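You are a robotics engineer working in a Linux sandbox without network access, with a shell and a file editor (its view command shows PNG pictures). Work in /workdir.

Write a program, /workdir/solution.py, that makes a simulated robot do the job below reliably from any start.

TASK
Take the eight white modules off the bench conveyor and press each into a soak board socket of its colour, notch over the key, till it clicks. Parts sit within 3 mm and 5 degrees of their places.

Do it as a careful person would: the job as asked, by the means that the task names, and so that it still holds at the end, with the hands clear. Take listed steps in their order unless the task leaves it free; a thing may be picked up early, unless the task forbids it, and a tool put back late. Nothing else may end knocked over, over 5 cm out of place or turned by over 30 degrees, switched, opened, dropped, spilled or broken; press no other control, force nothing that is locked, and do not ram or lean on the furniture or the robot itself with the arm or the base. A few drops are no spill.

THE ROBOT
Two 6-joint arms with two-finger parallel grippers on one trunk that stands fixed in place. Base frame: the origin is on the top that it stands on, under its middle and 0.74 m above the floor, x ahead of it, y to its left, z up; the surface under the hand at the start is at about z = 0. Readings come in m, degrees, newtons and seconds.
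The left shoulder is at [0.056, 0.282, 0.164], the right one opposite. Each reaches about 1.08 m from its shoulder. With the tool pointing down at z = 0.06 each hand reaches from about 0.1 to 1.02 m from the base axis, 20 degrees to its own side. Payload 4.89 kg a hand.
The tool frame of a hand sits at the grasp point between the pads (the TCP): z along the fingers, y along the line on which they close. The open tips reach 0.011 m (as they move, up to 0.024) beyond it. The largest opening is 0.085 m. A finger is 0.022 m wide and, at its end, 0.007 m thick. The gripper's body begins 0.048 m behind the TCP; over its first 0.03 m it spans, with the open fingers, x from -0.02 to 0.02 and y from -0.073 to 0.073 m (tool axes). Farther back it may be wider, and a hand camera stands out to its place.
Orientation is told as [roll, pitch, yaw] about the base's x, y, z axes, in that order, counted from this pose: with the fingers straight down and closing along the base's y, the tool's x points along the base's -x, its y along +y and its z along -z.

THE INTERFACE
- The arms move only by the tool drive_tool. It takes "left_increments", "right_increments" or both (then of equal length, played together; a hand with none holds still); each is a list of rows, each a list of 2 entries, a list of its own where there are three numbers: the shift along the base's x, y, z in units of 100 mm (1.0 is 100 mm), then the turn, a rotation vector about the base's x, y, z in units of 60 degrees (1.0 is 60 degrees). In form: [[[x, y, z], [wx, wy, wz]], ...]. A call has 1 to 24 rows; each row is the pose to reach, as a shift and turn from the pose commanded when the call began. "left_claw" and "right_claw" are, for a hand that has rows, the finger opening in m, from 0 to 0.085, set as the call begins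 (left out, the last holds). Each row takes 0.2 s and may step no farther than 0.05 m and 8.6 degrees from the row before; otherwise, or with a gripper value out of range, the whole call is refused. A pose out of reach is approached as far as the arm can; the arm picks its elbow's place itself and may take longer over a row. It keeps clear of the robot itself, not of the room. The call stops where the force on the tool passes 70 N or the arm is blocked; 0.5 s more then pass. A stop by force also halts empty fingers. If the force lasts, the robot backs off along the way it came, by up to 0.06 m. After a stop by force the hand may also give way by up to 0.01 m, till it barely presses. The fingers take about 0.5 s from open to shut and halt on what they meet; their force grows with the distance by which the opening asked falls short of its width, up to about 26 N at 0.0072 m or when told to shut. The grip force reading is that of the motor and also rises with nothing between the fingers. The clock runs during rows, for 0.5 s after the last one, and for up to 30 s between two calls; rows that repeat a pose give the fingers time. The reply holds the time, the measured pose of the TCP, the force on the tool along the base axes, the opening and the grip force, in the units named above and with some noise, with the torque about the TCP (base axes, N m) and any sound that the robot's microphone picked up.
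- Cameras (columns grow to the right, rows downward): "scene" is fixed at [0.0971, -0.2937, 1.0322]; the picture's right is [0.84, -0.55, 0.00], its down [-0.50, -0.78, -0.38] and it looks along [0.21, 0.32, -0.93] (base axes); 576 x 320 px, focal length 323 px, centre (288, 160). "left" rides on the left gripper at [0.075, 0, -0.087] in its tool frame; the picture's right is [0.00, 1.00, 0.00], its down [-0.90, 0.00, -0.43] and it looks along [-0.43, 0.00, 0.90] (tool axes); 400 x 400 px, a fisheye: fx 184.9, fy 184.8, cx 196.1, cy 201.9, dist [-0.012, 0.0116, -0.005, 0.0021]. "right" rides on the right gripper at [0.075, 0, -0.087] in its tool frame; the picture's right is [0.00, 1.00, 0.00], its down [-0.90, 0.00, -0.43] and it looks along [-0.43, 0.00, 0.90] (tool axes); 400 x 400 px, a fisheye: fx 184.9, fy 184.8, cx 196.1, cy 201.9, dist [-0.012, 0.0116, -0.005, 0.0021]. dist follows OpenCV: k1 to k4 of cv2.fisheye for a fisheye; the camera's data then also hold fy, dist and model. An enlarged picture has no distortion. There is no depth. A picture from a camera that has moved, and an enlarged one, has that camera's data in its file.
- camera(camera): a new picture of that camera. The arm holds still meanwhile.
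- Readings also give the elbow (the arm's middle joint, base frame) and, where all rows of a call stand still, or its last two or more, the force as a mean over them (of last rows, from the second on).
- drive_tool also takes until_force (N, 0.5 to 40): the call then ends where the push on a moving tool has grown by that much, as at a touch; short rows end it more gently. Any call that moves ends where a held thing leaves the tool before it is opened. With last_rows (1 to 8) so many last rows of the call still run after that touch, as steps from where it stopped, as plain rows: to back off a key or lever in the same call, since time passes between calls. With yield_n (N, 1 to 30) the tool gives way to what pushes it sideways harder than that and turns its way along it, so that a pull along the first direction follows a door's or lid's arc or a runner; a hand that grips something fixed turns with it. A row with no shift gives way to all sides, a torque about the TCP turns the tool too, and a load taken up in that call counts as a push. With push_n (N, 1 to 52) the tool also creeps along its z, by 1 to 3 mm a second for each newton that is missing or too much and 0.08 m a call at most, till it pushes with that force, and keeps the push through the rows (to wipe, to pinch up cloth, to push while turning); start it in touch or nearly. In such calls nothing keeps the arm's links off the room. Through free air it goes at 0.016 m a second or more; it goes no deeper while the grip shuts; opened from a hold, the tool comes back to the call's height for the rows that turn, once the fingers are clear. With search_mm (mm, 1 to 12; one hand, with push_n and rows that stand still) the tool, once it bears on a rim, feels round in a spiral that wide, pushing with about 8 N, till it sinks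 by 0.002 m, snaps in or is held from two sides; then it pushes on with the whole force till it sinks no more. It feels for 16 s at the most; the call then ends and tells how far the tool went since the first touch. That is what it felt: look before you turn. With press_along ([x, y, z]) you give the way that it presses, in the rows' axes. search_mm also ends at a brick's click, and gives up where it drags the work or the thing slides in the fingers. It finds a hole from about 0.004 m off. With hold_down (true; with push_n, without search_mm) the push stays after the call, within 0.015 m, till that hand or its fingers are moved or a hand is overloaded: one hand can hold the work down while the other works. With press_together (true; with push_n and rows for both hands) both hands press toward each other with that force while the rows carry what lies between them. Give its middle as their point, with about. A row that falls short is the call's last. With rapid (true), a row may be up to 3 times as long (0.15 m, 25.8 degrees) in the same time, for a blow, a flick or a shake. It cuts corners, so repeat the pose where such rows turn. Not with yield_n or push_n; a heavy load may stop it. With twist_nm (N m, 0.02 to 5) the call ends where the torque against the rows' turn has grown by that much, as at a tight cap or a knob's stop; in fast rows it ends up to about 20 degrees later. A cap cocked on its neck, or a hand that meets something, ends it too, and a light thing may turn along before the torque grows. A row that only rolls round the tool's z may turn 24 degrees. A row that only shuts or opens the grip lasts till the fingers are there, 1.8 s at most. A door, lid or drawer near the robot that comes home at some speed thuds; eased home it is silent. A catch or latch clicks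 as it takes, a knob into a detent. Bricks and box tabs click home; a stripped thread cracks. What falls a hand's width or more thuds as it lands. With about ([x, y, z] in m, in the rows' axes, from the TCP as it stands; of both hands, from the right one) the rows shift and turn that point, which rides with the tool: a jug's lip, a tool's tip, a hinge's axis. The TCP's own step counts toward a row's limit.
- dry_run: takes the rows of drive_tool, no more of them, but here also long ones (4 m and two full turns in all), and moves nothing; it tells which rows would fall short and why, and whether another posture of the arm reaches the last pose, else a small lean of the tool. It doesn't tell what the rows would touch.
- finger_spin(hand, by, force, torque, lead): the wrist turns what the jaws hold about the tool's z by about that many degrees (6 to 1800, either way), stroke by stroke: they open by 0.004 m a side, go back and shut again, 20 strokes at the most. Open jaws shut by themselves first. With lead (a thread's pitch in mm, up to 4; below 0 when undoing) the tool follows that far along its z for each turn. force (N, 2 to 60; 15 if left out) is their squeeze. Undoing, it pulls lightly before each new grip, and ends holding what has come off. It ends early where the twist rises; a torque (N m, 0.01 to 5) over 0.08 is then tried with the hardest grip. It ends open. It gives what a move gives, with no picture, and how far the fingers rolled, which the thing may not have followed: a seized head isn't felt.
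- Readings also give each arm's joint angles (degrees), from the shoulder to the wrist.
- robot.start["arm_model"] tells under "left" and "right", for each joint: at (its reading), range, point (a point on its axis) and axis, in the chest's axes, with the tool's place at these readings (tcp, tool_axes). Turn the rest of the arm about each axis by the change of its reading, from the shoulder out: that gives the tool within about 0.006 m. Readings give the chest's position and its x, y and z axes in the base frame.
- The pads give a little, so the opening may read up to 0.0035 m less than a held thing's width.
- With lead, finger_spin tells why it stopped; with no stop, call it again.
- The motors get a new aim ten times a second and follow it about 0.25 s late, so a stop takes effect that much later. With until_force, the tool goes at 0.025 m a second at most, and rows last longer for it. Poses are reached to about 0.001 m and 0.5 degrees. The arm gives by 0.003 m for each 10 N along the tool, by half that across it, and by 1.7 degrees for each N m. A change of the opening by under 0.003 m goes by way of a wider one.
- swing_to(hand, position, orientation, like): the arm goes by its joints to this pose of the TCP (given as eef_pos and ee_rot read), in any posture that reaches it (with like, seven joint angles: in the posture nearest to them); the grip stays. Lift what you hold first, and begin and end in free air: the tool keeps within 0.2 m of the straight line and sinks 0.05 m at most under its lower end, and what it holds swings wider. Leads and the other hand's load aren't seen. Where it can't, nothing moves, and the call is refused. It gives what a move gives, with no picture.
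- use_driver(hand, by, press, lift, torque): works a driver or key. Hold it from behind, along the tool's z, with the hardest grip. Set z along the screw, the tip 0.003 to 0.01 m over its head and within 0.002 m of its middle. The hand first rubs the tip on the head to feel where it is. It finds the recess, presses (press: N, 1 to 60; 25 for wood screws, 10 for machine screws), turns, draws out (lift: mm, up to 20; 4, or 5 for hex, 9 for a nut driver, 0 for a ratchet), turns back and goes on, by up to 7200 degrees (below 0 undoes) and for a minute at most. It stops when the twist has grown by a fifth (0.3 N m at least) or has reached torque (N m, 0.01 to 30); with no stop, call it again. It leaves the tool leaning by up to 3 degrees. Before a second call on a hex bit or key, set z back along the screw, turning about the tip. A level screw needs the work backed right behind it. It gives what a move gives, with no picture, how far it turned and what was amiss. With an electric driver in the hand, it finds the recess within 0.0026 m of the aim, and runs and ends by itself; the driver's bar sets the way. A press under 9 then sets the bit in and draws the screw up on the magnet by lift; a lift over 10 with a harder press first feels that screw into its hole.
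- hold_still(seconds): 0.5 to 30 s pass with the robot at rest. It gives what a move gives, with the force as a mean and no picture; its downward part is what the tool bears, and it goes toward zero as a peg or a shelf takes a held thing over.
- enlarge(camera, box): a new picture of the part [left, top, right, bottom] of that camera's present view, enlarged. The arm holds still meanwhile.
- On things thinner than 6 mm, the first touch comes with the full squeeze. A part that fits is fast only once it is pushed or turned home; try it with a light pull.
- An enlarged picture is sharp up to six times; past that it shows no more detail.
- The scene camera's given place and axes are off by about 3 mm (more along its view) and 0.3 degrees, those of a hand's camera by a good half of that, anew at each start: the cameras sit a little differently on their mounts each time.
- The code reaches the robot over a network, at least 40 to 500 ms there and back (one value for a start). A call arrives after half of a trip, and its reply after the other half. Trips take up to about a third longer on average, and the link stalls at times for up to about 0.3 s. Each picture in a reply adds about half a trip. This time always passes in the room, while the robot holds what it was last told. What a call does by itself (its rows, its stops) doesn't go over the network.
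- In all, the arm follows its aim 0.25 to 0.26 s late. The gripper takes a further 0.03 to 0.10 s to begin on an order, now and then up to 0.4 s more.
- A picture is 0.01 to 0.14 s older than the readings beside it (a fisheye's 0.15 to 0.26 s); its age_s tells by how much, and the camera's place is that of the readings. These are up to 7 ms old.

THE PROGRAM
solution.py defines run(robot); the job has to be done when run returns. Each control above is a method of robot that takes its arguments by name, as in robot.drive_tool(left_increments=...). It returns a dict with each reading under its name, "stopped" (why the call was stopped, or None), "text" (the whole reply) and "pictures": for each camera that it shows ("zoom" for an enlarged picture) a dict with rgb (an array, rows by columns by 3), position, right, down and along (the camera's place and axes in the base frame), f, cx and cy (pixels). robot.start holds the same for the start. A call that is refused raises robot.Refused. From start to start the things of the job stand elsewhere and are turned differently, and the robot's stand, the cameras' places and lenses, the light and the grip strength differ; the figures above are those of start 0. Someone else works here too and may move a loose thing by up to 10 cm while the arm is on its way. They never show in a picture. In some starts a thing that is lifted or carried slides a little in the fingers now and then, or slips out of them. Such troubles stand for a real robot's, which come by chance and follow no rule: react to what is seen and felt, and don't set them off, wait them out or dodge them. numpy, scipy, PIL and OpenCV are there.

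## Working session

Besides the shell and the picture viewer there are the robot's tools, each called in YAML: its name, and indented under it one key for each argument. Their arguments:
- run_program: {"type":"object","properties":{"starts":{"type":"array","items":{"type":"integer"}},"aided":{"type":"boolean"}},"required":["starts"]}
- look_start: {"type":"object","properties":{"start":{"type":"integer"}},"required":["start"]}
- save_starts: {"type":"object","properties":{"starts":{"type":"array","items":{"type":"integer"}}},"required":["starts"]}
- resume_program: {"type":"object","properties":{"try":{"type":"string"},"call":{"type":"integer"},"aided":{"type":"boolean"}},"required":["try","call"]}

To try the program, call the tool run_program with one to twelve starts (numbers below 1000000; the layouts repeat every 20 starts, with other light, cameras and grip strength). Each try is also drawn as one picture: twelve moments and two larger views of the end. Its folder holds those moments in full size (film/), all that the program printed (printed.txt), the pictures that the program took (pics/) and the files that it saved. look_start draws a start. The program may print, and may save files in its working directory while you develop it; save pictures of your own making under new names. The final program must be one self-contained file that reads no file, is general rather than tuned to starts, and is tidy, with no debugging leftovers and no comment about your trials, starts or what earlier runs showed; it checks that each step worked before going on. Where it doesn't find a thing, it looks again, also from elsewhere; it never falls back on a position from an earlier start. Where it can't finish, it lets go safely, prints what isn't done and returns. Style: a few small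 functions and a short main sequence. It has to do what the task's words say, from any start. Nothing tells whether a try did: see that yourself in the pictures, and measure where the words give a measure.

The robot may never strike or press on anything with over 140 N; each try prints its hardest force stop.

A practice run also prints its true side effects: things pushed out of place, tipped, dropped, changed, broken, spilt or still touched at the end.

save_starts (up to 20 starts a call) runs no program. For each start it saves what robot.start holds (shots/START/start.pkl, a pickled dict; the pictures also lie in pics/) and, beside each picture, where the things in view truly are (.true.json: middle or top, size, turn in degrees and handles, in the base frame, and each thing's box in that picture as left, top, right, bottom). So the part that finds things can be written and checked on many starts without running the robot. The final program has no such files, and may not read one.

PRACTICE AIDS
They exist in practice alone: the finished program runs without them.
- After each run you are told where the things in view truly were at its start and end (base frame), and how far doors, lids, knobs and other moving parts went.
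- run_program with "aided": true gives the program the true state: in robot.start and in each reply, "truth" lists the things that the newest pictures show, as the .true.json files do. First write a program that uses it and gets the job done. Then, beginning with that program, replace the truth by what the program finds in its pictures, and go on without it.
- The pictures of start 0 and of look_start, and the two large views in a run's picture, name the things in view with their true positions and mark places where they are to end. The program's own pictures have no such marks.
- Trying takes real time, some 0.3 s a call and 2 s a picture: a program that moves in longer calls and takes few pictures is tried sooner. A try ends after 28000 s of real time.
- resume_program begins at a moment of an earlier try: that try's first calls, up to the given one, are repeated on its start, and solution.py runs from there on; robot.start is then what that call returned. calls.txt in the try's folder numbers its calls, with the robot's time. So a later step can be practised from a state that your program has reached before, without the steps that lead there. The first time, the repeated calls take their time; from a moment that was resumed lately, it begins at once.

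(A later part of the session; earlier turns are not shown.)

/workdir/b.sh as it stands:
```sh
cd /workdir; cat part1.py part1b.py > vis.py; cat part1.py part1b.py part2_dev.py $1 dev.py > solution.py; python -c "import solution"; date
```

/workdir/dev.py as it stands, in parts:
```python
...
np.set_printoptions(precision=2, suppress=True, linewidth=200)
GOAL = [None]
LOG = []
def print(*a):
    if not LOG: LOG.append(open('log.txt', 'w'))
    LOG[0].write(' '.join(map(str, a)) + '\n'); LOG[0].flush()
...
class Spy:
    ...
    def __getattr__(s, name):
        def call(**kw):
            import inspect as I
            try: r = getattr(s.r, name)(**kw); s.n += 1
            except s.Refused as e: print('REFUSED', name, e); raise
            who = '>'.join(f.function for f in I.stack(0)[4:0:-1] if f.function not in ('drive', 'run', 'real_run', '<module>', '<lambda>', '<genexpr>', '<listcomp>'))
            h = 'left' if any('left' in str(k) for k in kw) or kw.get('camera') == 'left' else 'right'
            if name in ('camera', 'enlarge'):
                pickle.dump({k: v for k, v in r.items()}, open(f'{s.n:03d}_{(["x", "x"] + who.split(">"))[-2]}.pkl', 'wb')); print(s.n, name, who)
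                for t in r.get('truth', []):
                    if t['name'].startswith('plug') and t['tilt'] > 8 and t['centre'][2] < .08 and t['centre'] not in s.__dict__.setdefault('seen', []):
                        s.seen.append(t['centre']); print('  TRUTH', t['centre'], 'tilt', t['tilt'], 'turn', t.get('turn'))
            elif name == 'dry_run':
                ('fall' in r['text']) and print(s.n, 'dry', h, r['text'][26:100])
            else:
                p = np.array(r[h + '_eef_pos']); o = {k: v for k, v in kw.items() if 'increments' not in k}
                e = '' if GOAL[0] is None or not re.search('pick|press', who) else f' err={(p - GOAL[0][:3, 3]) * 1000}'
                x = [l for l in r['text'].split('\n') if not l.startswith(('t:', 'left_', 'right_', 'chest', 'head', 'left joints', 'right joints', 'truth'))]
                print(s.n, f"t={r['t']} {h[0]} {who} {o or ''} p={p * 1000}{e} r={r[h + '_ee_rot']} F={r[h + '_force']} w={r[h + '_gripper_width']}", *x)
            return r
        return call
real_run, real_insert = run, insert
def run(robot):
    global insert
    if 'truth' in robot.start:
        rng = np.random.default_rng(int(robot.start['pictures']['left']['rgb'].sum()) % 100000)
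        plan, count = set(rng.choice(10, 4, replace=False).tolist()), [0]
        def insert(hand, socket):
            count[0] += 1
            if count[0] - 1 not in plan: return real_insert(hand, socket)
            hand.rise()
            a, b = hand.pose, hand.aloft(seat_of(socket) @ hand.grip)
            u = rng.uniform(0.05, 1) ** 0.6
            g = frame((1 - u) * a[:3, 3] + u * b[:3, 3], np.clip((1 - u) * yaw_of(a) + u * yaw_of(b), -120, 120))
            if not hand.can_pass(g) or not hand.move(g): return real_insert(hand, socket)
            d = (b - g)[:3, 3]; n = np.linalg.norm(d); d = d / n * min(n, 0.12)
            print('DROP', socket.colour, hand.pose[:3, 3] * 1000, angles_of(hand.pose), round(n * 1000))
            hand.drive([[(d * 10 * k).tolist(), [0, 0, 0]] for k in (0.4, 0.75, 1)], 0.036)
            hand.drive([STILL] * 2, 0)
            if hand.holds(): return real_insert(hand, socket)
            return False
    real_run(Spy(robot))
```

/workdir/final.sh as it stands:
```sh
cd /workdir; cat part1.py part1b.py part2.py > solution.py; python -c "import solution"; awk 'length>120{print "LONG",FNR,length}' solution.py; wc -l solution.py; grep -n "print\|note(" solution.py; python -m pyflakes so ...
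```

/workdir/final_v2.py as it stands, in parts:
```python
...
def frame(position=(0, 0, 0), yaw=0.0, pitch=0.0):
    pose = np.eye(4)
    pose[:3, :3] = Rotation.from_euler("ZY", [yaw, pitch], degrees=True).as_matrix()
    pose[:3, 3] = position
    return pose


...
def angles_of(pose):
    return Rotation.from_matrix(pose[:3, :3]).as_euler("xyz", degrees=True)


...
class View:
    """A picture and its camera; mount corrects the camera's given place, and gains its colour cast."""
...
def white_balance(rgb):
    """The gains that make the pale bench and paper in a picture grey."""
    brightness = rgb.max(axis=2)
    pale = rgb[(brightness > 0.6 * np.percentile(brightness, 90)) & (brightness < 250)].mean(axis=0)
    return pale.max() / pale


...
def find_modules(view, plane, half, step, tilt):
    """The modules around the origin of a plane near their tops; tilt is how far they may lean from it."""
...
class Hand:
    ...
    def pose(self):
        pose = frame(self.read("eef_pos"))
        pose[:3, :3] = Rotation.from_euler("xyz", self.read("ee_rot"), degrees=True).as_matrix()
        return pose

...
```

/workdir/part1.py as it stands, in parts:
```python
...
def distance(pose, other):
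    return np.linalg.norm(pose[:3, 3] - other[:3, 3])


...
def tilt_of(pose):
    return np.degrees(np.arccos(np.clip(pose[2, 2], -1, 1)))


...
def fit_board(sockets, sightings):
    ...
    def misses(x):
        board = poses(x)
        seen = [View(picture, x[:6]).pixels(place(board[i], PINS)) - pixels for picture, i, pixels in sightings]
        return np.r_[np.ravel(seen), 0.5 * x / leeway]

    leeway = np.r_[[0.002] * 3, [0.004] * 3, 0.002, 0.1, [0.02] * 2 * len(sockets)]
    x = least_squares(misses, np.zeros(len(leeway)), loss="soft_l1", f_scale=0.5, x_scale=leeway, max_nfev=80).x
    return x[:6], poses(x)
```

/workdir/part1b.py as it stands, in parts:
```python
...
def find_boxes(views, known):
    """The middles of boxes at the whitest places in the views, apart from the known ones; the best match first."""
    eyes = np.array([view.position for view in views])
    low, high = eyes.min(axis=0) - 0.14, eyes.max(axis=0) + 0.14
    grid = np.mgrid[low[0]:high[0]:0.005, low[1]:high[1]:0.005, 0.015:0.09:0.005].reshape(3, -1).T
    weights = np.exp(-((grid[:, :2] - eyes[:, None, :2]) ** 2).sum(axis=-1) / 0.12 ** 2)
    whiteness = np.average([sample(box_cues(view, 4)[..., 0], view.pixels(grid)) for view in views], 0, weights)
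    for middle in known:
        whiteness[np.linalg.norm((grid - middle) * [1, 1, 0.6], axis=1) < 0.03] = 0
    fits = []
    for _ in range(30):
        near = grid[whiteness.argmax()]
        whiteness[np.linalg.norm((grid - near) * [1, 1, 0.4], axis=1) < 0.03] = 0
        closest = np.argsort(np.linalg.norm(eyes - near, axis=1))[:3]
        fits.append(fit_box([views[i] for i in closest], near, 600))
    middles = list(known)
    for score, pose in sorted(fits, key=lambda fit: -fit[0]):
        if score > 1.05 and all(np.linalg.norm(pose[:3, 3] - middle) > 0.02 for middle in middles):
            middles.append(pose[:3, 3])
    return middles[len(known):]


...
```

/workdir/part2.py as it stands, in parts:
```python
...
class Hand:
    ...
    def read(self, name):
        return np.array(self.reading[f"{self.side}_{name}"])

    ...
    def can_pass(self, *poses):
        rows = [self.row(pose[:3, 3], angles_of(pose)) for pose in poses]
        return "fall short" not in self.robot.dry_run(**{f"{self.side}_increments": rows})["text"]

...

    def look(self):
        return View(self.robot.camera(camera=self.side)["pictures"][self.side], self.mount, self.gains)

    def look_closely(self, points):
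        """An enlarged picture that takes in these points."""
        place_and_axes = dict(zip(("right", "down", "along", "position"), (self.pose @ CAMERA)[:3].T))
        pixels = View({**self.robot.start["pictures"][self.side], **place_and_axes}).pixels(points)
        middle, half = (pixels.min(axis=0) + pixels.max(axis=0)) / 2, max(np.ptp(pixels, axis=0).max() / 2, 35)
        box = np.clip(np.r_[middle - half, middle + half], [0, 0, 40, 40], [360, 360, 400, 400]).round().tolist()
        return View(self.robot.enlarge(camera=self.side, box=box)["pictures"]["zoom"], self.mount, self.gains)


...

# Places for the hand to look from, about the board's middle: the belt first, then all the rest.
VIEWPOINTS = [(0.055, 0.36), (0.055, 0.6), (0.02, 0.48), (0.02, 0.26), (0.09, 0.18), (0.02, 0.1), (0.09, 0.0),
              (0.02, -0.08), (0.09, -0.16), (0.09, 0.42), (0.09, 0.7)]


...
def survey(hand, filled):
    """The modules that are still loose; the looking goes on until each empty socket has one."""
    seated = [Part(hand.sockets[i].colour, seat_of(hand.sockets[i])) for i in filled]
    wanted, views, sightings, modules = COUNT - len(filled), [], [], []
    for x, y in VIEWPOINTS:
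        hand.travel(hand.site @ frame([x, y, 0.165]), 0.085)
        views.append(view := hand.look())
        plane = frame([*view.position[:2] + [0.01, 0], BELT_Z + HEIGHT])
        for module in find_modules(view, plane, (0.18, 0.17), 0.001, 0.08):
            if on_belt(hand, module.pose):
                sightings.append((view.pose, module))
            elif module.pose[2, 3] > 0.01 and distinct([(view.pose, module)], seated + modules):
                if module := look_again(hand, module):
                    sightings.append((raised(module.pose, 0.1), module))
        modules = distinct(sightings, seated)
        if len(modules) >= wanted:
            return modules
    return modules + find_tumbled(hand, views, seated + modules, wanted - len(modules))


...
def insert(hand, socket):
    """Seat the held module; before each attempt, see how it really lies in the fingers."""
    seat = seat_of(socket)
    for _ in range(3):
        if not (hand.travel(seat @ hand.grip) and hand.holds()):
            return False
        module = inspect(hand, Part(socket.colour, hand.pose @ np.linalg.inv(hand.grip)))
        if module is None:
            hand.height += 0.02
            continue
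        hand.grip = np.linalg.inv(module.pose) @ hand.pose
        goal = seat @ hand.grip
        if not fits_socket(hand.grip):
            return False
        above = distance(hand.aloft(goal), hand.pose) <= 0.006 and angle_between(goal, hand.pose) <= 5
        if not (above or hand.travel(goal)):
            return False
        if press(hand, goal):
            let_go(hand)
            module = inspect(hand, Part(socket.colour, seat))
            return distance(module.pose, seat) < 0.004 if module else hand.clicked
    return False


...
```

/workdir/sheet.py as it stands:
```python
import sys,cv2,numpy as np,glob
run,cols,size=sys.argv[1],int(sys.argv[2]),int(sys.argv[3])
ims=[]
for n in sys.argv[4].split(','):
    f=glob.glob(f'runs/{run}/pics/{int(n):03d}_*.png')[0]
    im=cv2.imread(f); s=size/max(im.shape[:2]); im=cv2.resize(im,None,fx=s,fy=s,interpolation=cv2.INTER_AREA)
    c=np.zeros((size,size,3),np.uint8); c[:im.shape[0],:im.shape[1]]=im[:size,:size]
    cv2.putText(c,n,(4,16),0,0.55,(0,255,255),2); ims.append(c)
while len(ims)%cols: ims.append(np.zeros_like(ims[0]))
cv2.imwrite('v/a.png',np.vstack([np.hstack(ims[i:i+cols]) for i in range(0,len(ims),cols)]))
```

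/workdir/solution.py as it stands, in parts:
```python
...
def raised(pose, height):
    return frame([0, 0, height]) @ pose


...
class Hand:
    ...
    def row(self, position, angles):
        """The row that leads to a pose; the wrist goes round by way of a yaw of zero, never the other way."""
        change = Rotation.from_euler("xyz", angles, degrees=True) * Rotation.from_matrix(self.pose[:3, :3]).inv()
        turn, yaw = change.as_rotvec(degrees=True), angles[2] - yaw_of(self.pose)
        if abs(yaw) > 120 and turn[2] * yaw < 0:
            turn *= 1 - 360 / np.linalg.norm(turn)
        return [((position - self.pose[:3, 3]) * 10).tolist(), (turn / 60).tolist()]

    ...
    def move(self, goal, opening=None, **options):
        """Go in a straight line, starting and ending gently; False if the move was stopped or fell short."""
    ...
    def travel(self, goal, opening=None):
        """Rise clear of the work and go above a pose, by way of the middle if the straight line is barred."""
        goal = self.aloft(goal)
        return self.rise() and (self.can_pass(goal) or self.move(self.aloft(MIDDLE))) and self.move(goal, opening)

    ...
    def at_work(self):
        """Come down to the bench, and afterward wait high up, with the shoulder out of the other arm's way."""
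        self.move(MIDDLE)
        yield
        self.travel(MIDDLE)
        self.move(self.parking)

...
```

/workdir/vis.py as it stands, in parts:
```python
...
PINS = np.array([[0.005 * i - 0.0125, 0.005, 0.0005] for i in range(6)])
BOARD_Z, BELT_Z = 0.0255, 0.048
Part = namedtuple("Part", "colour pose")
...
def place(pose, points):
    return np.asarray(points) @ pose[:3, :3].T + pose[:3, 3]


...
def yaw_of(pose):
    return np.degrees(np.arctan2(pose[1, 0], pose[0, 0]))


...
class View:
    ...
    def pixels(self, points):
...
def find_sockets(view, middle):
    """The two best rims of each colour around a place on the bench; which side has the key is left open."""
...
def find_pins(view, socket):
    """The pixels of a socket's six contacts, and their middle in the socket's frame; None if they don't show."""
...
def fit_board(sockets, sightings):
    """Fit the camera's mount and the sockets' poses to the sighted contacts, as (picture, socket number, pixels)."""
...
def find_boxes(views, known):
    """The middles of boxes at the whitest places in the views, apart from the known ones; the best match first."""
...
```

View /workdir/v/a.png

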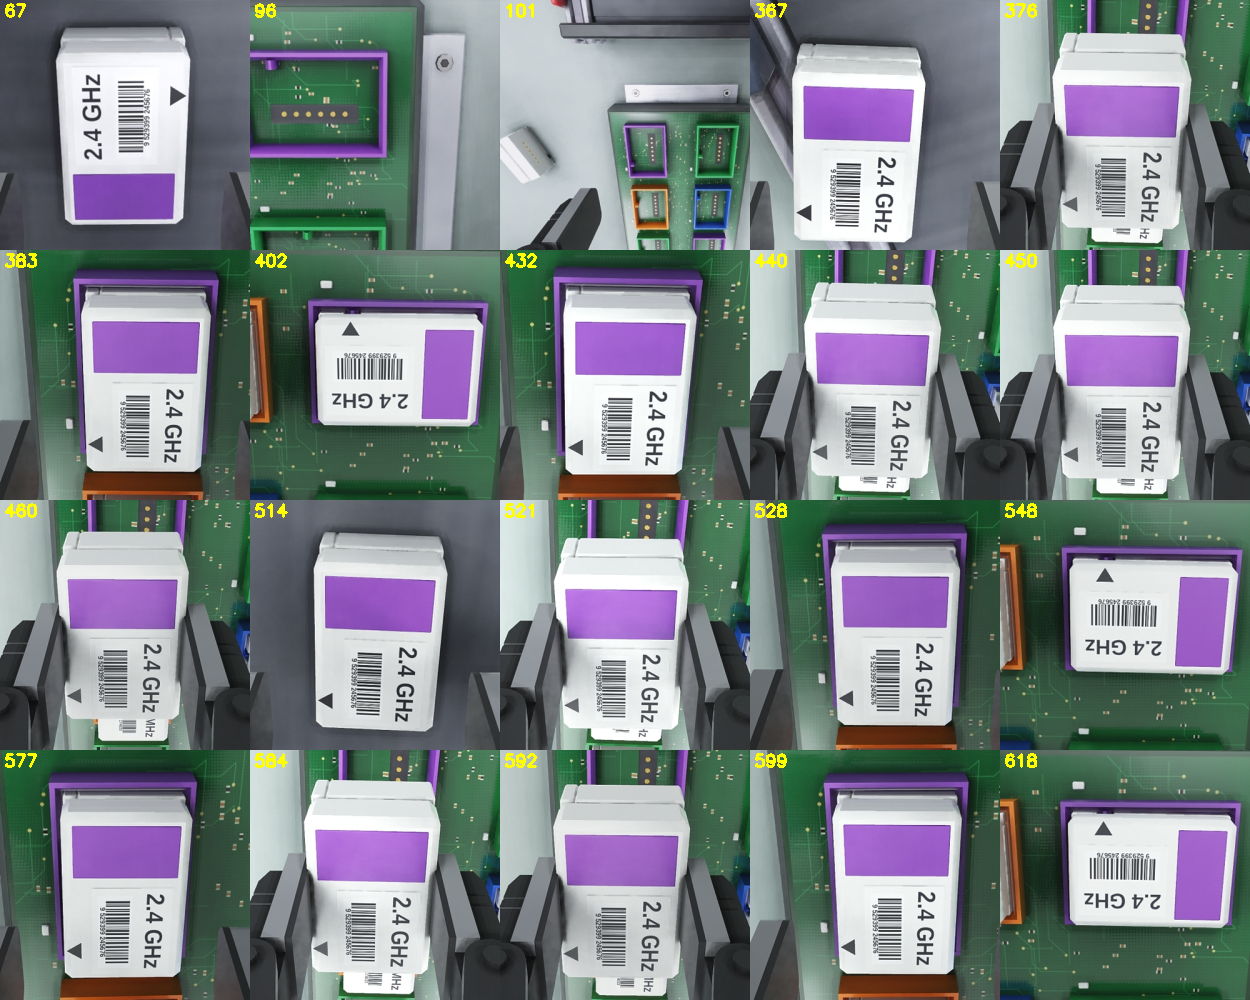

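```bash
cd /workdir && cat > off2.py <<'E'
import glob,json,os,cv2,numpy as np
from final_v2 import *
np.set_printoptions(precision=1,suppress=True,linewidth=200)
def pic(run,n):
    f=glob.glob(f'runs/{run}/pics/{n:03d}_*.json')[0]
    d=json.load(open(f)); d['rgb']=cv2.imread(f[:-4]+'png')[...,::-1].copy(); return d
E
python - <<'E'
from off2 import *
run='018_start2008'
g=white_balance(cv2.imread(f'runs/{run}/pics/000_right.png')[...,::-1])
for n,z,xy in [(376,.11,(.245,-.089)),(383,.055,(.249,-.089)),(402,.055,(.249,-.089)),(440,.11,(.245,-.089)),(450,.11,(.245,-.089)),(460,.11,(.245,-.089)),(521,.11,(.245,-.089)),(528,.055,(.249,-.089)),(599,.055,(.249,-.089)),(355,.11,(.321,-.163)),(360,.052,(.321,-.163)),(976,.11,(.321,-.237)),(984,.052,(.321,-.237))]:
    v=View(pic(run,n),gains=g)
    for m in find_modules(v,frame([*xy,z]),(.05,.05),.0004,.3):
        print(n,v.position*1000,m.colour,m.pose[:3,3]*1000,angles_of(m.pose))
print(sorted(os.listdir(f'runs/{run}/pics'),key=lambda f:int(f.split('_')[0]))[6:46:2])
print([f[:-4] for f in sorted(os.listdir(f'runs/{run}/pics'),key=lambda f:int(f.split('_')[0])) if f.endswith('png') and 290<int(f.split('_')[0])<445])
E
awk '{printf "%s:%s:%s ", $1,$2,substr($4,1,3)}' runs/018_start2008/calls.txt | tr ' ' '\n' | sed -n 300,420p | tr '\n' ' '
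```

```text
376 [240.3 -15.8 208.6] purple [242.1 -91.2 114.4] [  0.5   0.  -88.6]
383 [245.9 -13.6 187. ] purple [246.9 -89.8  53.2] [ -0.4   0.1 -90. ]
402 [209.4 -97.  246.9] purple [248.8 -90.4  52.6] [  2.7  -0.6 -90.3]
440 [240.8 -15.5 209.5] purple [242.3 -91.2 114. ] [  0.6  -0.8 -89.1]
450 [241.8 -16.6 211.6] purple [241.4 -91.4 115.4] [  0.1  -0.3 -89.7]
460 [240.7 -15.7 211.4] purple [240.9 -90.4 112.6] [  0.6  -0.5 -89.7]
521 [240.7 -15.3 209.6] purple [242.  -93.3 113.3] [  0.4  -0.5 -88.1]
528 [248.5 -11.6 189.5] purple [246.4 -90.   54.1] [ -0.4  -0.1 -90.8]
599 [248.6 -14.  188.1] purple [246.6 -90.3  54.1] [ -0.2   0.2 -90.9]
355 [314.9 -84.7 209.7] blue [ 316.3 -160.5  114.8] [ -0.    0.4 -88.5]
360 [317.  -85.3 185.1] blue [ 318.4 -163.1   54.2] [ -0.1   0.  -89.9]
976 [ 320.  -310.3  210.5] blue [ 321.5 -160.4   55.9] [  0.2 -11.1 -90. ]
976 [ 320.  -310.3  210.5] purple [ 320.6 -239.3  116.4] [ -0.2   0.  -90. ]
984 [ 319.9 -308.3  187.3] purple [ 322.  -238.4   55.8] [ -0.   -0.3 -89.9]
['010_right.json', '013_zoom.json', '014_zoom.json', '018_zoom.png', '019_zoom.json', '024_zoom.json', '025_zoom.json', '034_left.json', '037_zoom.png', '038_zoom.json', '042_zoom.png', '043_zoom.json', '048_zoom.json', '049_zoom.json', '058_left.png', '061_left.json', '067_zoom.png', '082_left.png', '085_left.json', '088_left.png']
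['292_zoom', '298_zoom', '308_right', '311_right', '315_right', '318_right', '321_right', '324_right', '327_right', '330_right', '333_right', '336_right', '341_right', '346_zoom', '355_zoom', '360_zoom', '367_zoom', '376_zoom', '383_zoom', '389_right', '392_right', '395_right', '398_right', '402_zoom', '405_right', '408_right', '411_right', '415_right', '418_right', '421_right', '425_right', '432_zoom', '440_zoom']
300:381.0:dri 301:381.0:cam 302:381.2:dry 303:383.7:dri 304:387.3:dri 305:387.3:cam 306:399.1:dry 307:399.1:dry 308:399.2:dry 309:401.2:dri 310:401.2:enl 311:402.5:dri 312:404.1:dri 313:404.8:dri 314:406.0:dri 315:407.0:dri 316:407.1:dry 317:411.4:dri 318:411.5:enl 319:414.1:dri 320:419.1:dri 321:420.2:dri 322:421.2:dri 323:421.3:enl 324:421.4:dry 325:421.5:dry 326:422.3:dri 327:422.3:dry 328:427.3:dri 329:429.7:dri 330:429.7:enl 331:431.0:dri 332:432.5:dri 333:433.7:dri 334:434.7:dri 335:434.8:dry 336:439.7:dri 337:442.3:dri 338:442.4:enl 339:444.9:dri 340:445.7:dri 341:458.2:dri 342:459.4:dri 343:460.4:dri 344:460.5:enl 345:461.5:dri 346:462.5:dri 347:463.2:dri 348:463.3:dry 349:467.5:dri 350:467.6:cam 351:467.7:dry 352:470.0:dri 353:470.1:cam 354:470.2:dry 355:471.8:dri 356:471.9:cam 357:472.0:dry 358:474.1:dri 359:474.2:cam 360:474.4:dry 361:474.5:dry 362:476.3:dri 363:476.3:enl 364:476.5:dry 365:478.1:dri 366:478.1:cam 367:478.5:dry 368:479.8:dri 369:479.9:cam 370:480.3:dry 371:481.8:dri 372:481.9:cam 373:482.3:dry 374:483.7:dri 375:483.8:cam 376:484.1:dry 377:485.6:dri 378:485.7:cam 379:485.9:dry 380:490.7:dri 381:490.8:cam 382:490.9:dry 383:493.2:dri 384:497.0:dri 385:497.1:cam 386:508.0:dry 387:508.1:dry 388:508.1:dry 389:512.5:dri 390:514.2:dri 391:514.3:enl 392:515.4:dri 393:516.9:dri 394:517.7:dri 395:518.9:dri 396:520.0:dri 397:520.1:dry 398:520.9:dri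 399:520.9:enl 400:523.5:dri 401:524.2:dri 402:525.0:dri 403:542.2:dri 404:543.2:dri 405:544.1:dri 406:544.2:dry 407:545.0:dri 408:545.0:enl 409:547.6:dri 410:548.4:dri 411:549.2:dri 412:549.9:dri 413:566.9:dri 414:567.9:dri 415:568.8:dri 416:568.9:dry 417:569.7:dri 418:569.7:enl 419:572.2:dri 420:573.0:dri 
```

```bash
cd /workdir && cat > brd.py <<'E'
from off2 import *
import sys
def load(run,side):
    fs=sorted((int(os.path.basename(f).split('_')[0]),os.path.basename(f).split('_')[1][:-5]) for f in glob.glob(f'runs/{run}/pics/*.json'))
    i=[k for k,(n,t) in enumerate(fs) if t==side and n>0][0]
    while fs[i+1][1]!='zoom': i+=1
    g=white_balance(cv2.imread(f'runs/{run}/pics/000_{side}.png')[...,::-1])
    return g,pic(run,fs[i][0]),[(n,pic(run,n)) for n,_ in fs[i+1:i+7]]
def sight(run,side,verbose=False):
    g,first,zs=load(run,side)
    v=View(first,gains=g)
    sockets=sorted(find_sockets(v,(0.29,-0.24)),key=lambda s:s.pose[1,3]+0.3*s.pose[0,3])
    if verbose: print([(s.colour,(s.pose[:2,3]*1000).round().tolist(),round(yaw_of(s.pose))) for s in sockets])
    sightings,sides=[],np.zeros(8)
    for k,(n,p) in enumerate(zs):
        view=View(p,gains=g)
        for i in (range(4),range(4,8))[k%2]:
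            pins=find_pins(view,sockets[i].pose)
            if verbose: print(n,i,pins and place(sockets[i].pose,pins[1])*1000,pins and pins[1]*1000)
            if pins: sightings.append((p,i,pins[0])); sides[i]+=pins[1][1]
    turned=[Part(s.colour,s.pose@frame(yaw=180*(d<0))) for s,d in zip(sockets,sides)]
    return turned,[(p,i,px[::-1] if sides[i]<0 else px) for p,i,px in sightings]
if __name__=='__main__':
    turned,S=sight(sys.argv[1],sys.argv[2],True)
    mount,poses=fit_board(turned,S)
    print('mount',mount*1000)
    for p in poses: print(p[:3,3]*1000,round(yaw_of(p),1))
    print([(i,round(float(np.abs(View(p,mount).pixels(place(poses[i],PINS))-px).max()),1)) for p,i,px in S])
E
python brd.py 018_start2008 right; python sheet.py 018_start2008 4 320 10,13,14,18,19,24,25
```

```text
[('blue', [249.0, -314.0], -90), ('orange', [320.0, -314.0], -90), ('green', [249.0, -240.0], -90), ('purple', [320.0, -240.0], -90), ('orange', [249.0, -166.0], -90), ('blue', [320.0, -166.0], -90), ('purple', [249.0, -93.0], -90), ('green', [320.0, -92.0], -90)]
13 0 [ 254.3 -312.3   25.5] [-1.2  4.8  0. ]
13 1 [ 327.1 -312.4   25.5] [-1.1  7.1  0. ]
13 2 [ 254.5 -237.5   25.5] [-2.5  5.   0. ]
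13 3 [ 327.1 -237.6   25.5] [-2.4  7.1  0. ]
14 4 [ 254.3 -163.3   25.5] [-3.2  4.8  0. ]
14 5 [ 326.8 -163.4   25.5] [-3.1  6.8  0. ]
14 6 [254.5 -88.9  25.5] [-4.1  5.   0. ]
14 7 [326.8 -89.   25.5] [-2.5  6.8  0. ]
18 0 [ 253.6 -310.3   25.5] [-3.2  4.1  0. ]
18 1 [ 326.2 -310.5   25.5] [-3.   6.2  0. ]
18 2 [ 253.8 -235.7   25.5] [-4.3  4.3  0. ]
18 3 [ 326.4 -235.9   25.5] [-4.1  6.4  0. ]
19 4 [ 254.  -160.9   25.5] [-5.6  4.5  0. ]
19 5 [ 326.6 -161.3   25.5] [-5.2  6.6  0. ]
19 6 [254.1 -86.3  25.5] [-6.7  4.6  0. ]
19 7 [326.8 -86.6  25.5] [-4.9  6.8  0. ]
24 0 [ 250.5 -314.1   25.5] [0.6 1.  0. ]
24 1 [ 323.6 -314.6   25.5] [1.1 3.6 0. ]
24 2 [ 251.2 -238.8   25.5] [-1.2  1.7  0. ]
24 3 [ 324.3 -239.4   25.5] [-0.6  4.3  0. ]
25 4 [ 251.5 -163.9   25.5] [-2.6  2.   0. ]
25 5 [ 324.1 -164.    25.5] [-2.5  4.1  0. ]
25 6 [251.7 -89.3  25.5] [-3.7  2.2  0. ]
25 7 [324.3 -89.5  25.5] [-2.   4.3  0. ]
mount [  0.6  -1.2   2.4   3.3   6.5 -40.4]
[ 252.  -312.    24.9] -87.9
[ 323.9 -309.4   24.9] -87.9
[ 249.3 -238.2   24.9] -87.9
[ 321.3 -235.5   24.9] -87.9
[ 246.5 -164.4   24.9] -87.9
[ 318.3 -161.5   24.9] -87.9
[243.7 -90.4  24.9] -87.9
[315.5 -87.8  24.9] -87.9
[(0, 1.2), (1, 1.7), (2, 1.4), (3, 1.8), (4, 0.8), (5, 0.5), (6, 1.2), (7, 1.0), (0, 0.1), (1, 0.2), (2, 0.2), (3, 0.3), (4, 1.0), (5, 0.5), (6, 2.3), (7, 0.5), (0, 2.1), (1, 1.8), (2, 0.8), (3, 1.0), (4, 0.1), (5, 0.2), (6, 0.2), (7, 0.4)]
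```

View /workdir/v/a.png

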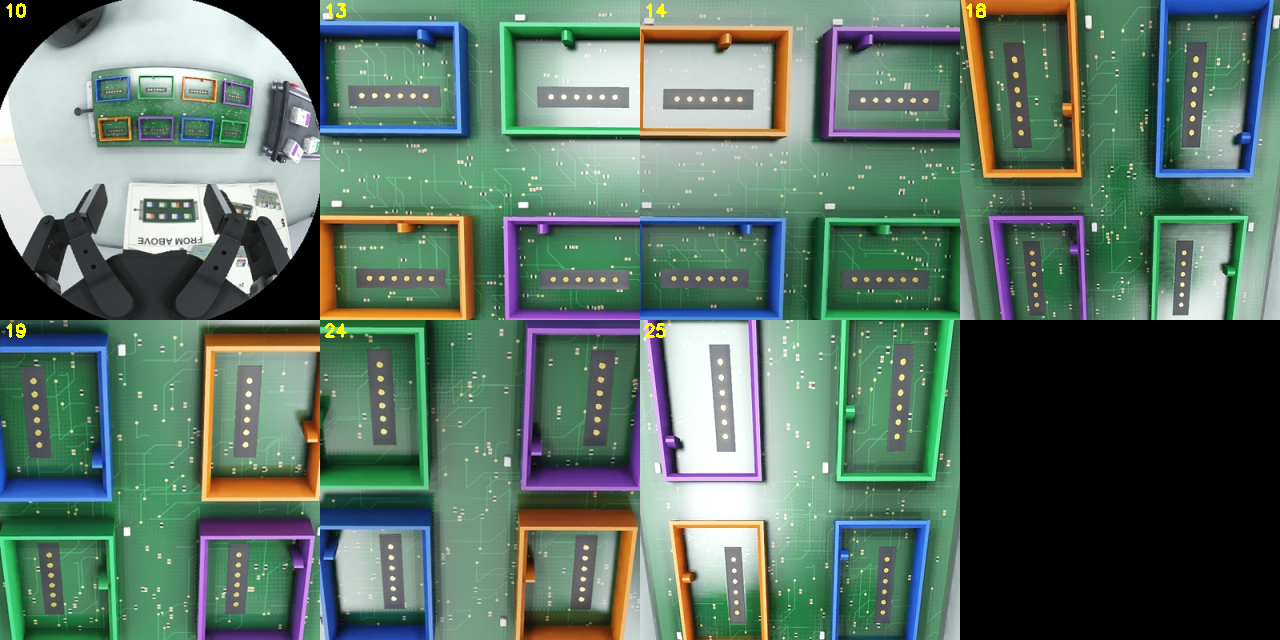

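```bash
cd /workdir && cat > brd2.py <<'E'
from brd import *
import pickle
from multiprocessing import Pool
def one(a):
    try: return a,sight(*a)
    except Exception as e: return a,None
if __name__=='__main__':
    runs=[os.path.basename(r) for r in sorted(glob.glob('runs/01[2-689]_*'))]
    with Pool(4) as P: res=P.map(one,[(r,s) for r in runs for s in ('right','left')])
    D={}
    for a,r in res:
        if r is None: print('skip',a); continue
        t,S=r
        D[a]=(t,[({k:v for k,v in p.items() if k!='rgb'}|{'rgb':None},i,px) for p,i,px in S])
    pickle.dump({k:([tuple(s) for s in t],S) for k,(t,S) in D.items()},open('boards.pkl','wb')); print(len(D))
E
time python brd2.py; cat > brd3.py <<'E'
from off2 import *
import pickle
D={k:([Part(*s) for s in t],S) for k,(t,S) in pickle.load(open('boards.pkl','rb')).items()}
def rms(mount,poses,S): return np.array([View(p,mount).pixels(place(poses[i],PINS))-px for p,i,px in S])
if __name__=='__main__':
  for k,(t,S) in D.items():
    m,poses=fit_board(t,S); r=rms(m,poses,S)
    if abs(m[5])>0.009 or np.abs(r).max()>1.5 or abs(yaw_of(poses[0])+90)>0.5: print(k,len(S),m*1000,round(yaw_of(poses[0]),2),'rms %.2f max %.1f'%(r.std(),np.abs(r).max()))
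E
python brd3.py
```

```text
110
('012_start14', 'right') 24 [  0.5  -0.7  -2.2   1.2  -5.3 -35.7] -88.28 rms 0.72 max 2.9
('012_start2', 'right') 24 [-0.8 -1.  -3.8  2.4  4.   9.7] -90.47 rms 0.31 max 0.9
('012_start5', 'left') 24 [-1.3 -0.7  1.7  1.1  4.5  6.8] -90.16 rms 0.86 max 2.6
('012_start6', 'left') 24 [ 0.2 -0.3  0.4 -0.2 -4.4 -4. ] -89.82 rms 0.48 max 2.1
('012_start9', 'left') 24 [ 1.5  1.5 -3.9 -0.1 -1.2 -2.4] -89.9 rms 0.63 max 1.8
('013_start17', 'left') 24 [ 3.  -0.2  1.5  0.6  2.4  3. ] -90.12 rms 0.65 max 2.7
('013_start19', 'left') 24 [ 0.6 -1.3 -2.5 -0.5 -4.1 -9.2] -89.74 rms 0.39 max 1.1
('013_start2', 'left') 24 [-0.  -0.2 -2.7  3.   0.7  9.4] -90.49 rms 0.45 max 0.9
('014_start10', 'right') 24 [-1.8  0.5  1.6  0.8  8.6 -2. ] -89.64 rms 0.61 max 2.2
('014_start10', 'left') 24 [ 0.5 -1.5  2.   2.8 -3.1  0.9] -89.93 rms 0.50 max 1.7
('014_start13', 'right') 24 [-0.3 -1.9  1.3  3.3  1.5 -2.8] -89.78 rms 0.79 max 2.4
('015_start13', 'left') 24 [ 0.6  0.9 -4.7  1.6 -0.7 -4.7] -89.82 rms 0.59 max 2.0
('015_start4', 'right') 24 [  2.3   0.2  -1.9  -3.3  -1.8 -16.5] -89.14 rms 0.50 max 1.5
('016_start120', 'left') 24 [ 1.3  0.9 -1.3 -2.1 -3.   7.5] -90.47 rms 0.74 max 2.8
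('016_start36', 'left') 24 [-2.9 -2.   2.3 -1.3  5.9 -3. ] -89.69 rms 0.60 max 2.3
('016_start38', 'left') 24 [ -0.9   1.2  -1.5  -0.7  -2.  -16.5] -89.07 rms 0.49 max 2.3
('016_start39', 'left') 24 [-1.7 -0.   1.6 -2.9  7.1  1.9] -89.91 rms 1.01 max 3.1
('016_start423', 'left') 24 [ 0.3  0.6  1.9  3.3  2.9 -6.6] -89.4 rms 0.36 max 1.1
('016_start625', 'left') 24 [-0.9 -0.1 -4.9  0.5  2.8 19.6] -91.05 rms 0.59 max 1.9
('016_start726', 'right') 24 [ 2.7  0.5 -0.8 -0.1  2.9 -4.1] -89.67 rms 1.06 max 4.1
('018_start10016', 'right') 24 [ 0.4 -0.  -0.9  1.7  1.8 -4.6] -89.84 rms 0.88 max 3.2
('018_start2008', 'right') 24 [  0.6  -1.2   2.4   3.3   6.5 -40.4] -87.89 rms 0.82 max 2.3
('018_start4010', 'right') 24 [  2.5   1.2  -3.6  -1.4 -12.  -19.8] -89.44 rms 0.72 max 2.5
('018_start6012', 'left') 24 [-1.5  1.7 -1.8  0.7 -1.3  0.4] -89.83 rms 0.74 max 3.4
('018_start7013', 'right') 24 [ 1.   0.2 -3.5  3.1  1.1  7.4] -90.23 rms 0.42 max 1.5
('018_start9015', 'right') 24 [-3.8 -0.6  2.5 -0.3  9.5 -0.2] -89.71 rms 0.60 max 2.1
('018_start9015', 'left') 24 [ 0.1 -0.6  2.3  2.1  5.2 20.2] -90.92 rms 1.09 max 3.6
('019_start2008', 'right') 24 [ 1.9 -0.9  0.4  1.6 -3.8 -5.3] -89.94 rms 0.66 max 1.9
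real	0m21.688s
user	0m40.491s
sys	0m1.214s
```

```bash
cd /workdir && cat > brd4.py <<'E'
from brd3 import *
def fit2(sockets,sightings,w):
    def poses(x):
        return [frame(socket.pose[:3, 3] + [*x[8 + 2 * i:10 + 2 * i], x[6]], yaw_of(socket.pose) + np.degrees(x[7])) for i, socket in enumerate(sockets)]
    def misses(x):
        board = poses(x)
        seen = np.ravel([View(picture, x[:6]).pixels(place(board[i], PINS)) - pixels for picture, i, pixels in sightings])
        return np.r_[seen / (1 + seen ** 2) ** 0.25, w * x / leeway]
    leeway = np.r_[[0.002] * 3, [0.004,0.004,0.003], 0.002, 0.1, [0.02] * 2 * len(sockets)]
    x = least_squares(misses, np.zeros(len(leeway)), x_scale=leeway, max_nfev=80).x
    return x[:6], poses(x)
def err(poses):
    P=np.array([p[:2,3] for p in poses]); ys=np.array([-.3,-.25,-.2,-.15]); c=ys[np.argmin(abs(ys-P[:,1].mean()))]
    T=np.array([[.285+dx,c+dy] for dy in (-.111,-.037,.037,.111) for dx in (-.036,.036)])
    e=P-T; return np.r_[np.linalg.norm(e,axis=1).max(),np.linalg.norm(e-e.mean(0),axis=1).max(),abs(poses[0][2,3]-BOARD_Z)]*1000
def job(a):
    w,k=a; t,S=D[k]; m,p=fit_board(t,S) if w==0 else fit2(t,S,w)
    return np.r_[err(p),abs(yaw_of(p[0])+90),rms(m,p,S).std()]
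if __name__=='__main__':
    from multiprocessing import Pool
    np.set_printoptions(precision=2)
    with Pool(4) as P:
        for w in (0,1,2,4,8):
            R=np.array(P.map(job,[(w,k) for k in D]))
            print(w,'median',np.median(R,0),'p95',np.percentile(R,95,axis=0),'max',R.max(0))
E
python brd4.py; cat > lost.py <<'E'
from off2 import *
run='018_start2008'
fs=sorted((int(os.path.basename(f).split('_')[0]),os.path.basename(f).split('_')[1][:-5]) for f in glob.glob(f'runs/{run}/pics/*.json'))
for side,lo,hi in (('left',80,138),('right',305,345)):
    g=white_balance(cv2.imread(f'runs/{run}/pics/000_{side}.png')[...,::-1])
    ns=[n for n,t in fs if t==side and lo<n<hi]; print(ns)
    V=[View(pic(run,n),gains=g) for n in ns]
    print([(m*1000).round().tolist() for m in find_boxes(V,[])])
E
python lost.py
```

```text
0 median [1.21 0.47 0.58 0.14 0.31] p95 [2.31 1.55 1.48 0.74 0.81] max [5.64 4.43 2.44 2.11 1.09]
1 median [1.08 0.31 0.59 0.07 0.31] p95 [1.65 0.63 1.53 0.22 0.86] max [1.9  1.1  2.36 0.33 1.18]
2 median [1.2  0.48 0.57 0.07 0.33] p95 [1.78 0.94 1.38 0.21 0.88] max [2.26 1.34 2.05 0.31 1.24]
4 median [1.45 0.68 0.5  0.06 0.37] p95 [2.14 1.4  1.25 0.19 0.97] max [2.64 1.86 1.53 0.23 1.33]
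8 median [1.56 0.79 0.33 0.06 0.42] p95 [2.44 1.77 0.83 0.17 1.01] max [2.68 2.1  0.97 0.23 1.39]
[82, 85, 88, 92, 113, 117, 120, 123, 126, 130, 133]
[[242.0, 204.0, 63.0], [273.0, 286.0, 64.0], [260.0, 351.0, 64.0], [283.0, 446.0, 63.0], [321.0, 162.0, 64.0], [341.0, 80.0, 66.0], [331.0, 360.0, 63.0]]
[308, 311, 315, 318, 321, 324, 327, 330, 333, 336, 341]
[[278.0, 260.0, 63.0], [248.0, -167.0, 44.0], [248.0, -239.0, 40.0], [247.0, -315.0, 37.0], [320.0, -92.0, 42.0], [321.0, -313.0, 42.0], [344.0, 79.0, 63.0]]
```

```bash
cd /workdir && python sheet.py 018_start2008 3 400 117,120,123,324,327,330
```

```text
(no output)
```

View /workdir/v/a.png

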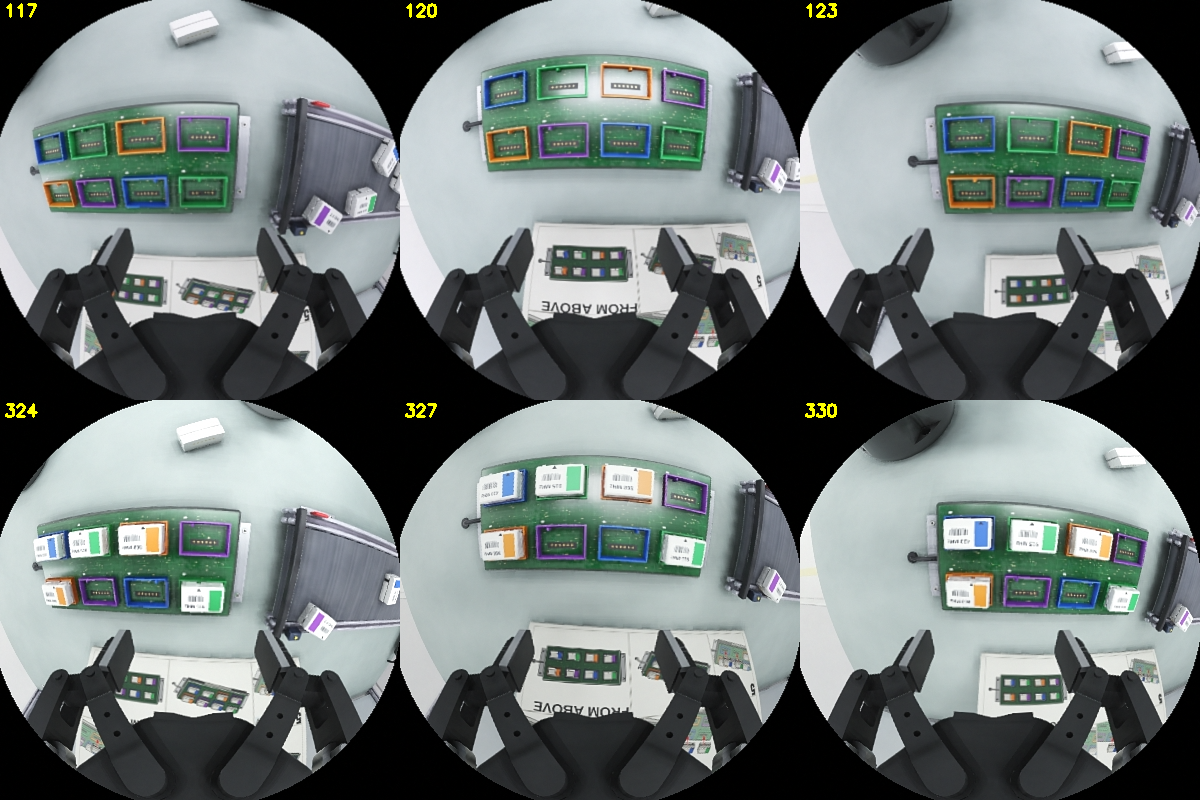

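```bash
cd /workdir && cat final_v2.py > solution.py && cat >> solution.py <<'E'

def run(robot):
    right, left = Hand(robot, "right"), Hand(robot, "left")
    for hand in (right, left):
        hand.move(raised(hand.pose, 0.1)); hand.move(hand.parking)
    out = open('probe.txt', 'w')
    ys = np.arange(-0.45, 0.46, 0.075)
    for hand in (right, left):
        with hand.at_work():
            def ok(g):
                t = robot.dry_run(**{f"{hand.side}_increments": [hand.row(p[:3, 3], angles_of(p)) for p in (raised(g, 0.09), g)]})["text"]
                return '+' if 'fall short' not in t else 'b' if 'body' in t else 'o' if 'other arm' in t else 'j' if 'joint' in t else 'x'
            for name, z, poses in (('view', 0.165, [frame(pitch=25)]), ('pick y0,90,-90,lean20', 0.035, [frame(), frame(yaw=90), frame(yaw=-90), frame(pitch=20)])):
                print(hand.side, name, file=out)
                for x in ((0.18, 0.22) if name == 'view' else (0.06, 0.1, 0.14, 0.18)):
                    print(x, ' '.join(''.join(ok(frame([x, y, z]) @ p) for p in poses) for y in ys), file=out, flush=True)
            hand.travel(frame([0.24, 0.0, 0.2], 0, 30)); robot.camera(camera=hand.side)
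E
python -c "import solution"
```

```text
(no output)
```

run_program:
  starts: [2008]
  aided: true

```text
start 2008: the program ran to its end; ended at 64 s after 486 calls; force stops 0; side effects: none; picture: runs/020_start2008/film.png
truly, at the start (base frame, m): plug-in module middle [0.324, 0.163, 0.061], turned -78.0 degrees; plug-in module middle [0.263, 0.353, 0.061], turned 12.0 degrees; plug-in module middle [0.263, 0.078, 0.061], turned -91.0 degrees; plug-in module middle [0.286, 0.447, 0.061], turned 51.0 degrees; plug-in module middle [0.344, 0.081, 0.063], turned 65.0 degrees; plug-in module middle [0.33, 0.363, 0.061], turned 82.0 degrees; plug-in module middle [0.276, 0.287, 0.061], turned -17.0 degrees; plug-in module middle [0.244, 0.206, 0.062], turned -32.0 degrees; leaflet middle [0.554, -0.091, 0.133], turned -92.0 degrees
truly, at the end (base frame, m): plug-in module middle [0.324, 0.163, 0.061], turned -78.0 degrees; plug-in module middle [0.263, 0.353, 0.061], turned 12.0 degrees; plug-in module middle [0.263, 0.078, 0.061], turned -91.0 degrees; plug-in module middle [0.286, 0.447, 0.061], turned 51.0 degrees; plug-in module middle [0.344, 0.081, 0.063], turned 65.0 degrees; plug-in module middle [0.33, 0.363, 0.061], turned 82.0 degrees; plug-in module middle [0.276, 0.287, 0.061], turned -17.0 degrees; plug-in module middle [0.244, 0.206, 0.062], turned -32.0 degrees
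```

```bash
cd /workdir && cp final_v2.py solution.py; d=$(ls -d runs/* | tail -1); echo $d; cat $d/probe.txt; ls $d/pics | grep png
```

```text
runs/020_start2008
right view
0.18 b b + + + + + + + + + + j
0.22 + + + + + + + + + + + + j
right pick y0,90,-90,lean20
0.06 bbbb bbbb bbbb bbbb ++++ +++b bbb+ ++++ oooo oooo oooo oooo oooo
0.1 bbbb bbbb bbbb bbbb ++++ ++++ bbb+ ++++ ++o+ oooo oooo oooo oooo
0.14 bbbb bbbb bbbb bbb+ ++++ ++++ ++++ ++++ ++++ oooo oooo oooo oooo
0.18 bbbb bbbb bbbb bbb+ ++++ ++++ ++++ ++++ ++++ o+++ ooo+ oooo oooo
left view
0.18 j + + + + + + + + + + b b
0.22 j + + + + + + + + + + + +
left pick y0,90,-90,lean20
0.06 oooo oooo oooo oooo oooo +++b bbbb +++b ++++ bbbb bbbb bbbb bbbb
0.1 oooo oooo oooo oooo +o++ ++++ bbb+ ++++ ++++ bbbb bbbb bbbb bbbb
0.14 oooo oooo oooo oooo ++++ ++++ ++++ ++++ ++++ bbb+ bbbb bbbb bbbb
0.18 oooo oooo ooo+ o+++ ++++ ++++ ++++ ++++ ++++ bbb+ bbbb bbbb bbbb
000_left.png
000_right.png
000_scene.png
247_right.png
493_left.png
```

```bash
cd /workdir && python - <<'E'
def edit(f,pairs):
    s=open(f).read()
    for a,b in pairs:
        assert s.count(a)==1,a
        s=s.replace(a,b)
    open(f,'w').write(s)
edit('part1.py',[('''        seen = [View(picture, x[:6]).pixels(place(board[i], PINS)) - pixels for picture, i, pixels in sightings]
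        return np.r_[np.ravel(seen), 0.5 * x / leeway]

    leeway = np.r_[[0.002] * 3, [0.004] * 3, 0.002, 0.1, [0.02] * 2 * len(sockets)]
    x = least_squares(misses, np.zeros(len(leeway)), loss="soft_l1", f_scale=0.5, x_scale=leeway, max_nfev=80).x
''','''        off = np.ravel([View(picture, x[:6]).pixels(place(board[i], PINS)) - seen for picture, i, seen in sightings])
        return np.r_[off / (1 + off ** 2) ** 0.25, x / leeway]

    leeway = np.r_[[0.002] * 3, 0.004, 0.004, 0.003, 0.002, 0.1, [0.03] * 2 * len(sockets)]
    x = least_squares(misses, np.zeros(len(leeway)), x_scale=leeway, max_nfev=80).x
''')])
edit('part2.py',[('''    def look(self):
        return View(''','''    def come_to_rest(self):
        """A picture is older than the camera's pose beside it, so the two agree only once the arm stands still."""
        self.reading = self.robot.hold_still(seconds=0.5)

    def look(self):
        self.come_to_rest()
        return View('''),
('''takes in these points."""
''','''takes in these points."""
        self.come_to_rest()
'''),
('''# Places for the hand to look from, about the board's middle: the belt first, then all the rest.
VIEWPOINTS = [(0.055, 0.36), (0.055, 0.6), (0.02, 0.48), (0.02, 0.26), (0.09, 0.18), (0.02, 0.1), (0.09, 0.0),
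              (0.02, -0.08), (0.09, -0.16), (0.09, 0.42), (0.09, 0.7)]
''','''# Hand poses to look from, about the board's middle: the belt, then the board, then the bench toward the robot.
VIEWPOINTS = [frame([x, y, 0.165]) for x, y in (
    (0.055, 0.36), (0.055, 0.6), (0.02, 0.48), (0.02, 0.26), (0.09, 0.18), (0.02, 0.1), (0.09, 0.0), (0.02, -0.08),
    (0.09, -0.16), (0.09, 0.42), (0.09, 0.7))]
VIEWPOINTS += [frame([-0.1, y, 0.165], pitch=25) for y in (0.5, 0.37, 0.24, 0.11, -0.02)]
'''),
('''    for x, y in VIEWPOINTS:
        hand.travel(hand.site @ frame([x, y, 0.165]), 0.085)
''','''    for viewpoint in VIEWPOINTS:
        hand.travel(hand.site @ viewpoint, 0.085)
'''),
('''            return distance(module.pose, seat) < 0.004 if module else hand.clicked
''','''            return distance(module.pose, seat) < (0.01 if hand.clicked else 0.004) if module else hand.clicked
''')])
edit('part1b.py',[('for _ in range(30):','for _ in range(40):')])
s=open('dev.py').read()
s=s.replace("real_run, real_insert = run, insert\n",'''_survey, _do_job, _examine, _find_board, _inspect = survey, do_job, examine, find_board, inspect
def survey(hand, filled):
    ms = _survey(hand, filled)
    print('survey', [(m.colour, (m.pose[:3, 3] * 1000).round().tolist(), round(yaw_of(m.pose)), round(tilt_of(m.pose))) for m in ms]); return ms
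def do_job(hand, job, others, progress):
    print('job', job.module.colour, job.socket, round(tilt_of(job.grip)))
    ok = _do_job(hand, job, others, progress)
    if not ok: print('MISHAP' if job.socket is not None else 'LAID')
    return ok
def examine(hand, middle):
    m = _examine(hand, middle); print('examine', middle * 1000, m and (m.colour, m.pose[:3, 3] * 1000, round(tilt_of(m.pose)))); return m
def find_board(hand):
    r = _find_board(hand); print('board', hand.mount * 1000, hand.sockets[0].pose[:3, 3] * 1000, yaw_of(hand.sockets[0].pose)); return r
def inspect(hand, module):
    m = _inspect(hand, module); print('  NOTE inspect', module.pose[:3, 3] * 1000, m and (m.pose - module.pose)[:3, 3] * 1000); return m
real_run, real_insert = run, insert
''')
s=s.replace("            elif name == 'dry_run':","            elif name == 'hold_still':\n                pass\n            elif name == 'dry_run':")
# some drops are aimed at the strip between the board and the robot
s=s.replace("            if not hand.can_pass(g) or not hand.move(g)","            if rng.random() < STRIP: g = frame([rng.uniform(0.11, 0.19), rng.uniform(-0.15, 0.15), 0.12], rng.uniform(-60, 60), rng.uniform(0, 30)); b = g @ frame([0, 0.01, 0])\n            if not hand.can_pass(g) or not hand.move(g)")
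s=s.replace("GOAL = [None]","GOAL = [None]; STRIP = 0.7").replace("rng.choice(10, 4,","rng.choice(9, 3,")
open('dev.py','w').write(s)
E
sed -i 's/part2_dev.py/part2.py/' b.sh; bash b.sh; cat part1.py part1b.py part2.py > cand.py; sed -i 's/from final_v2 import/from cand import/' off2.py; sed -i 's/for w in (0,1,2,4,8)/for w in (0,)/' brd4.py; python brd4.py
```

```text
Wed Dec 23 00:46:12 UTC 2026
0 median [1.08 0.31 0.59 0.07 0.31] p95 [1.65 0.63 1.53 0.22 0.86] max [1.89 1.1  2.36 0.34 1.18]
```

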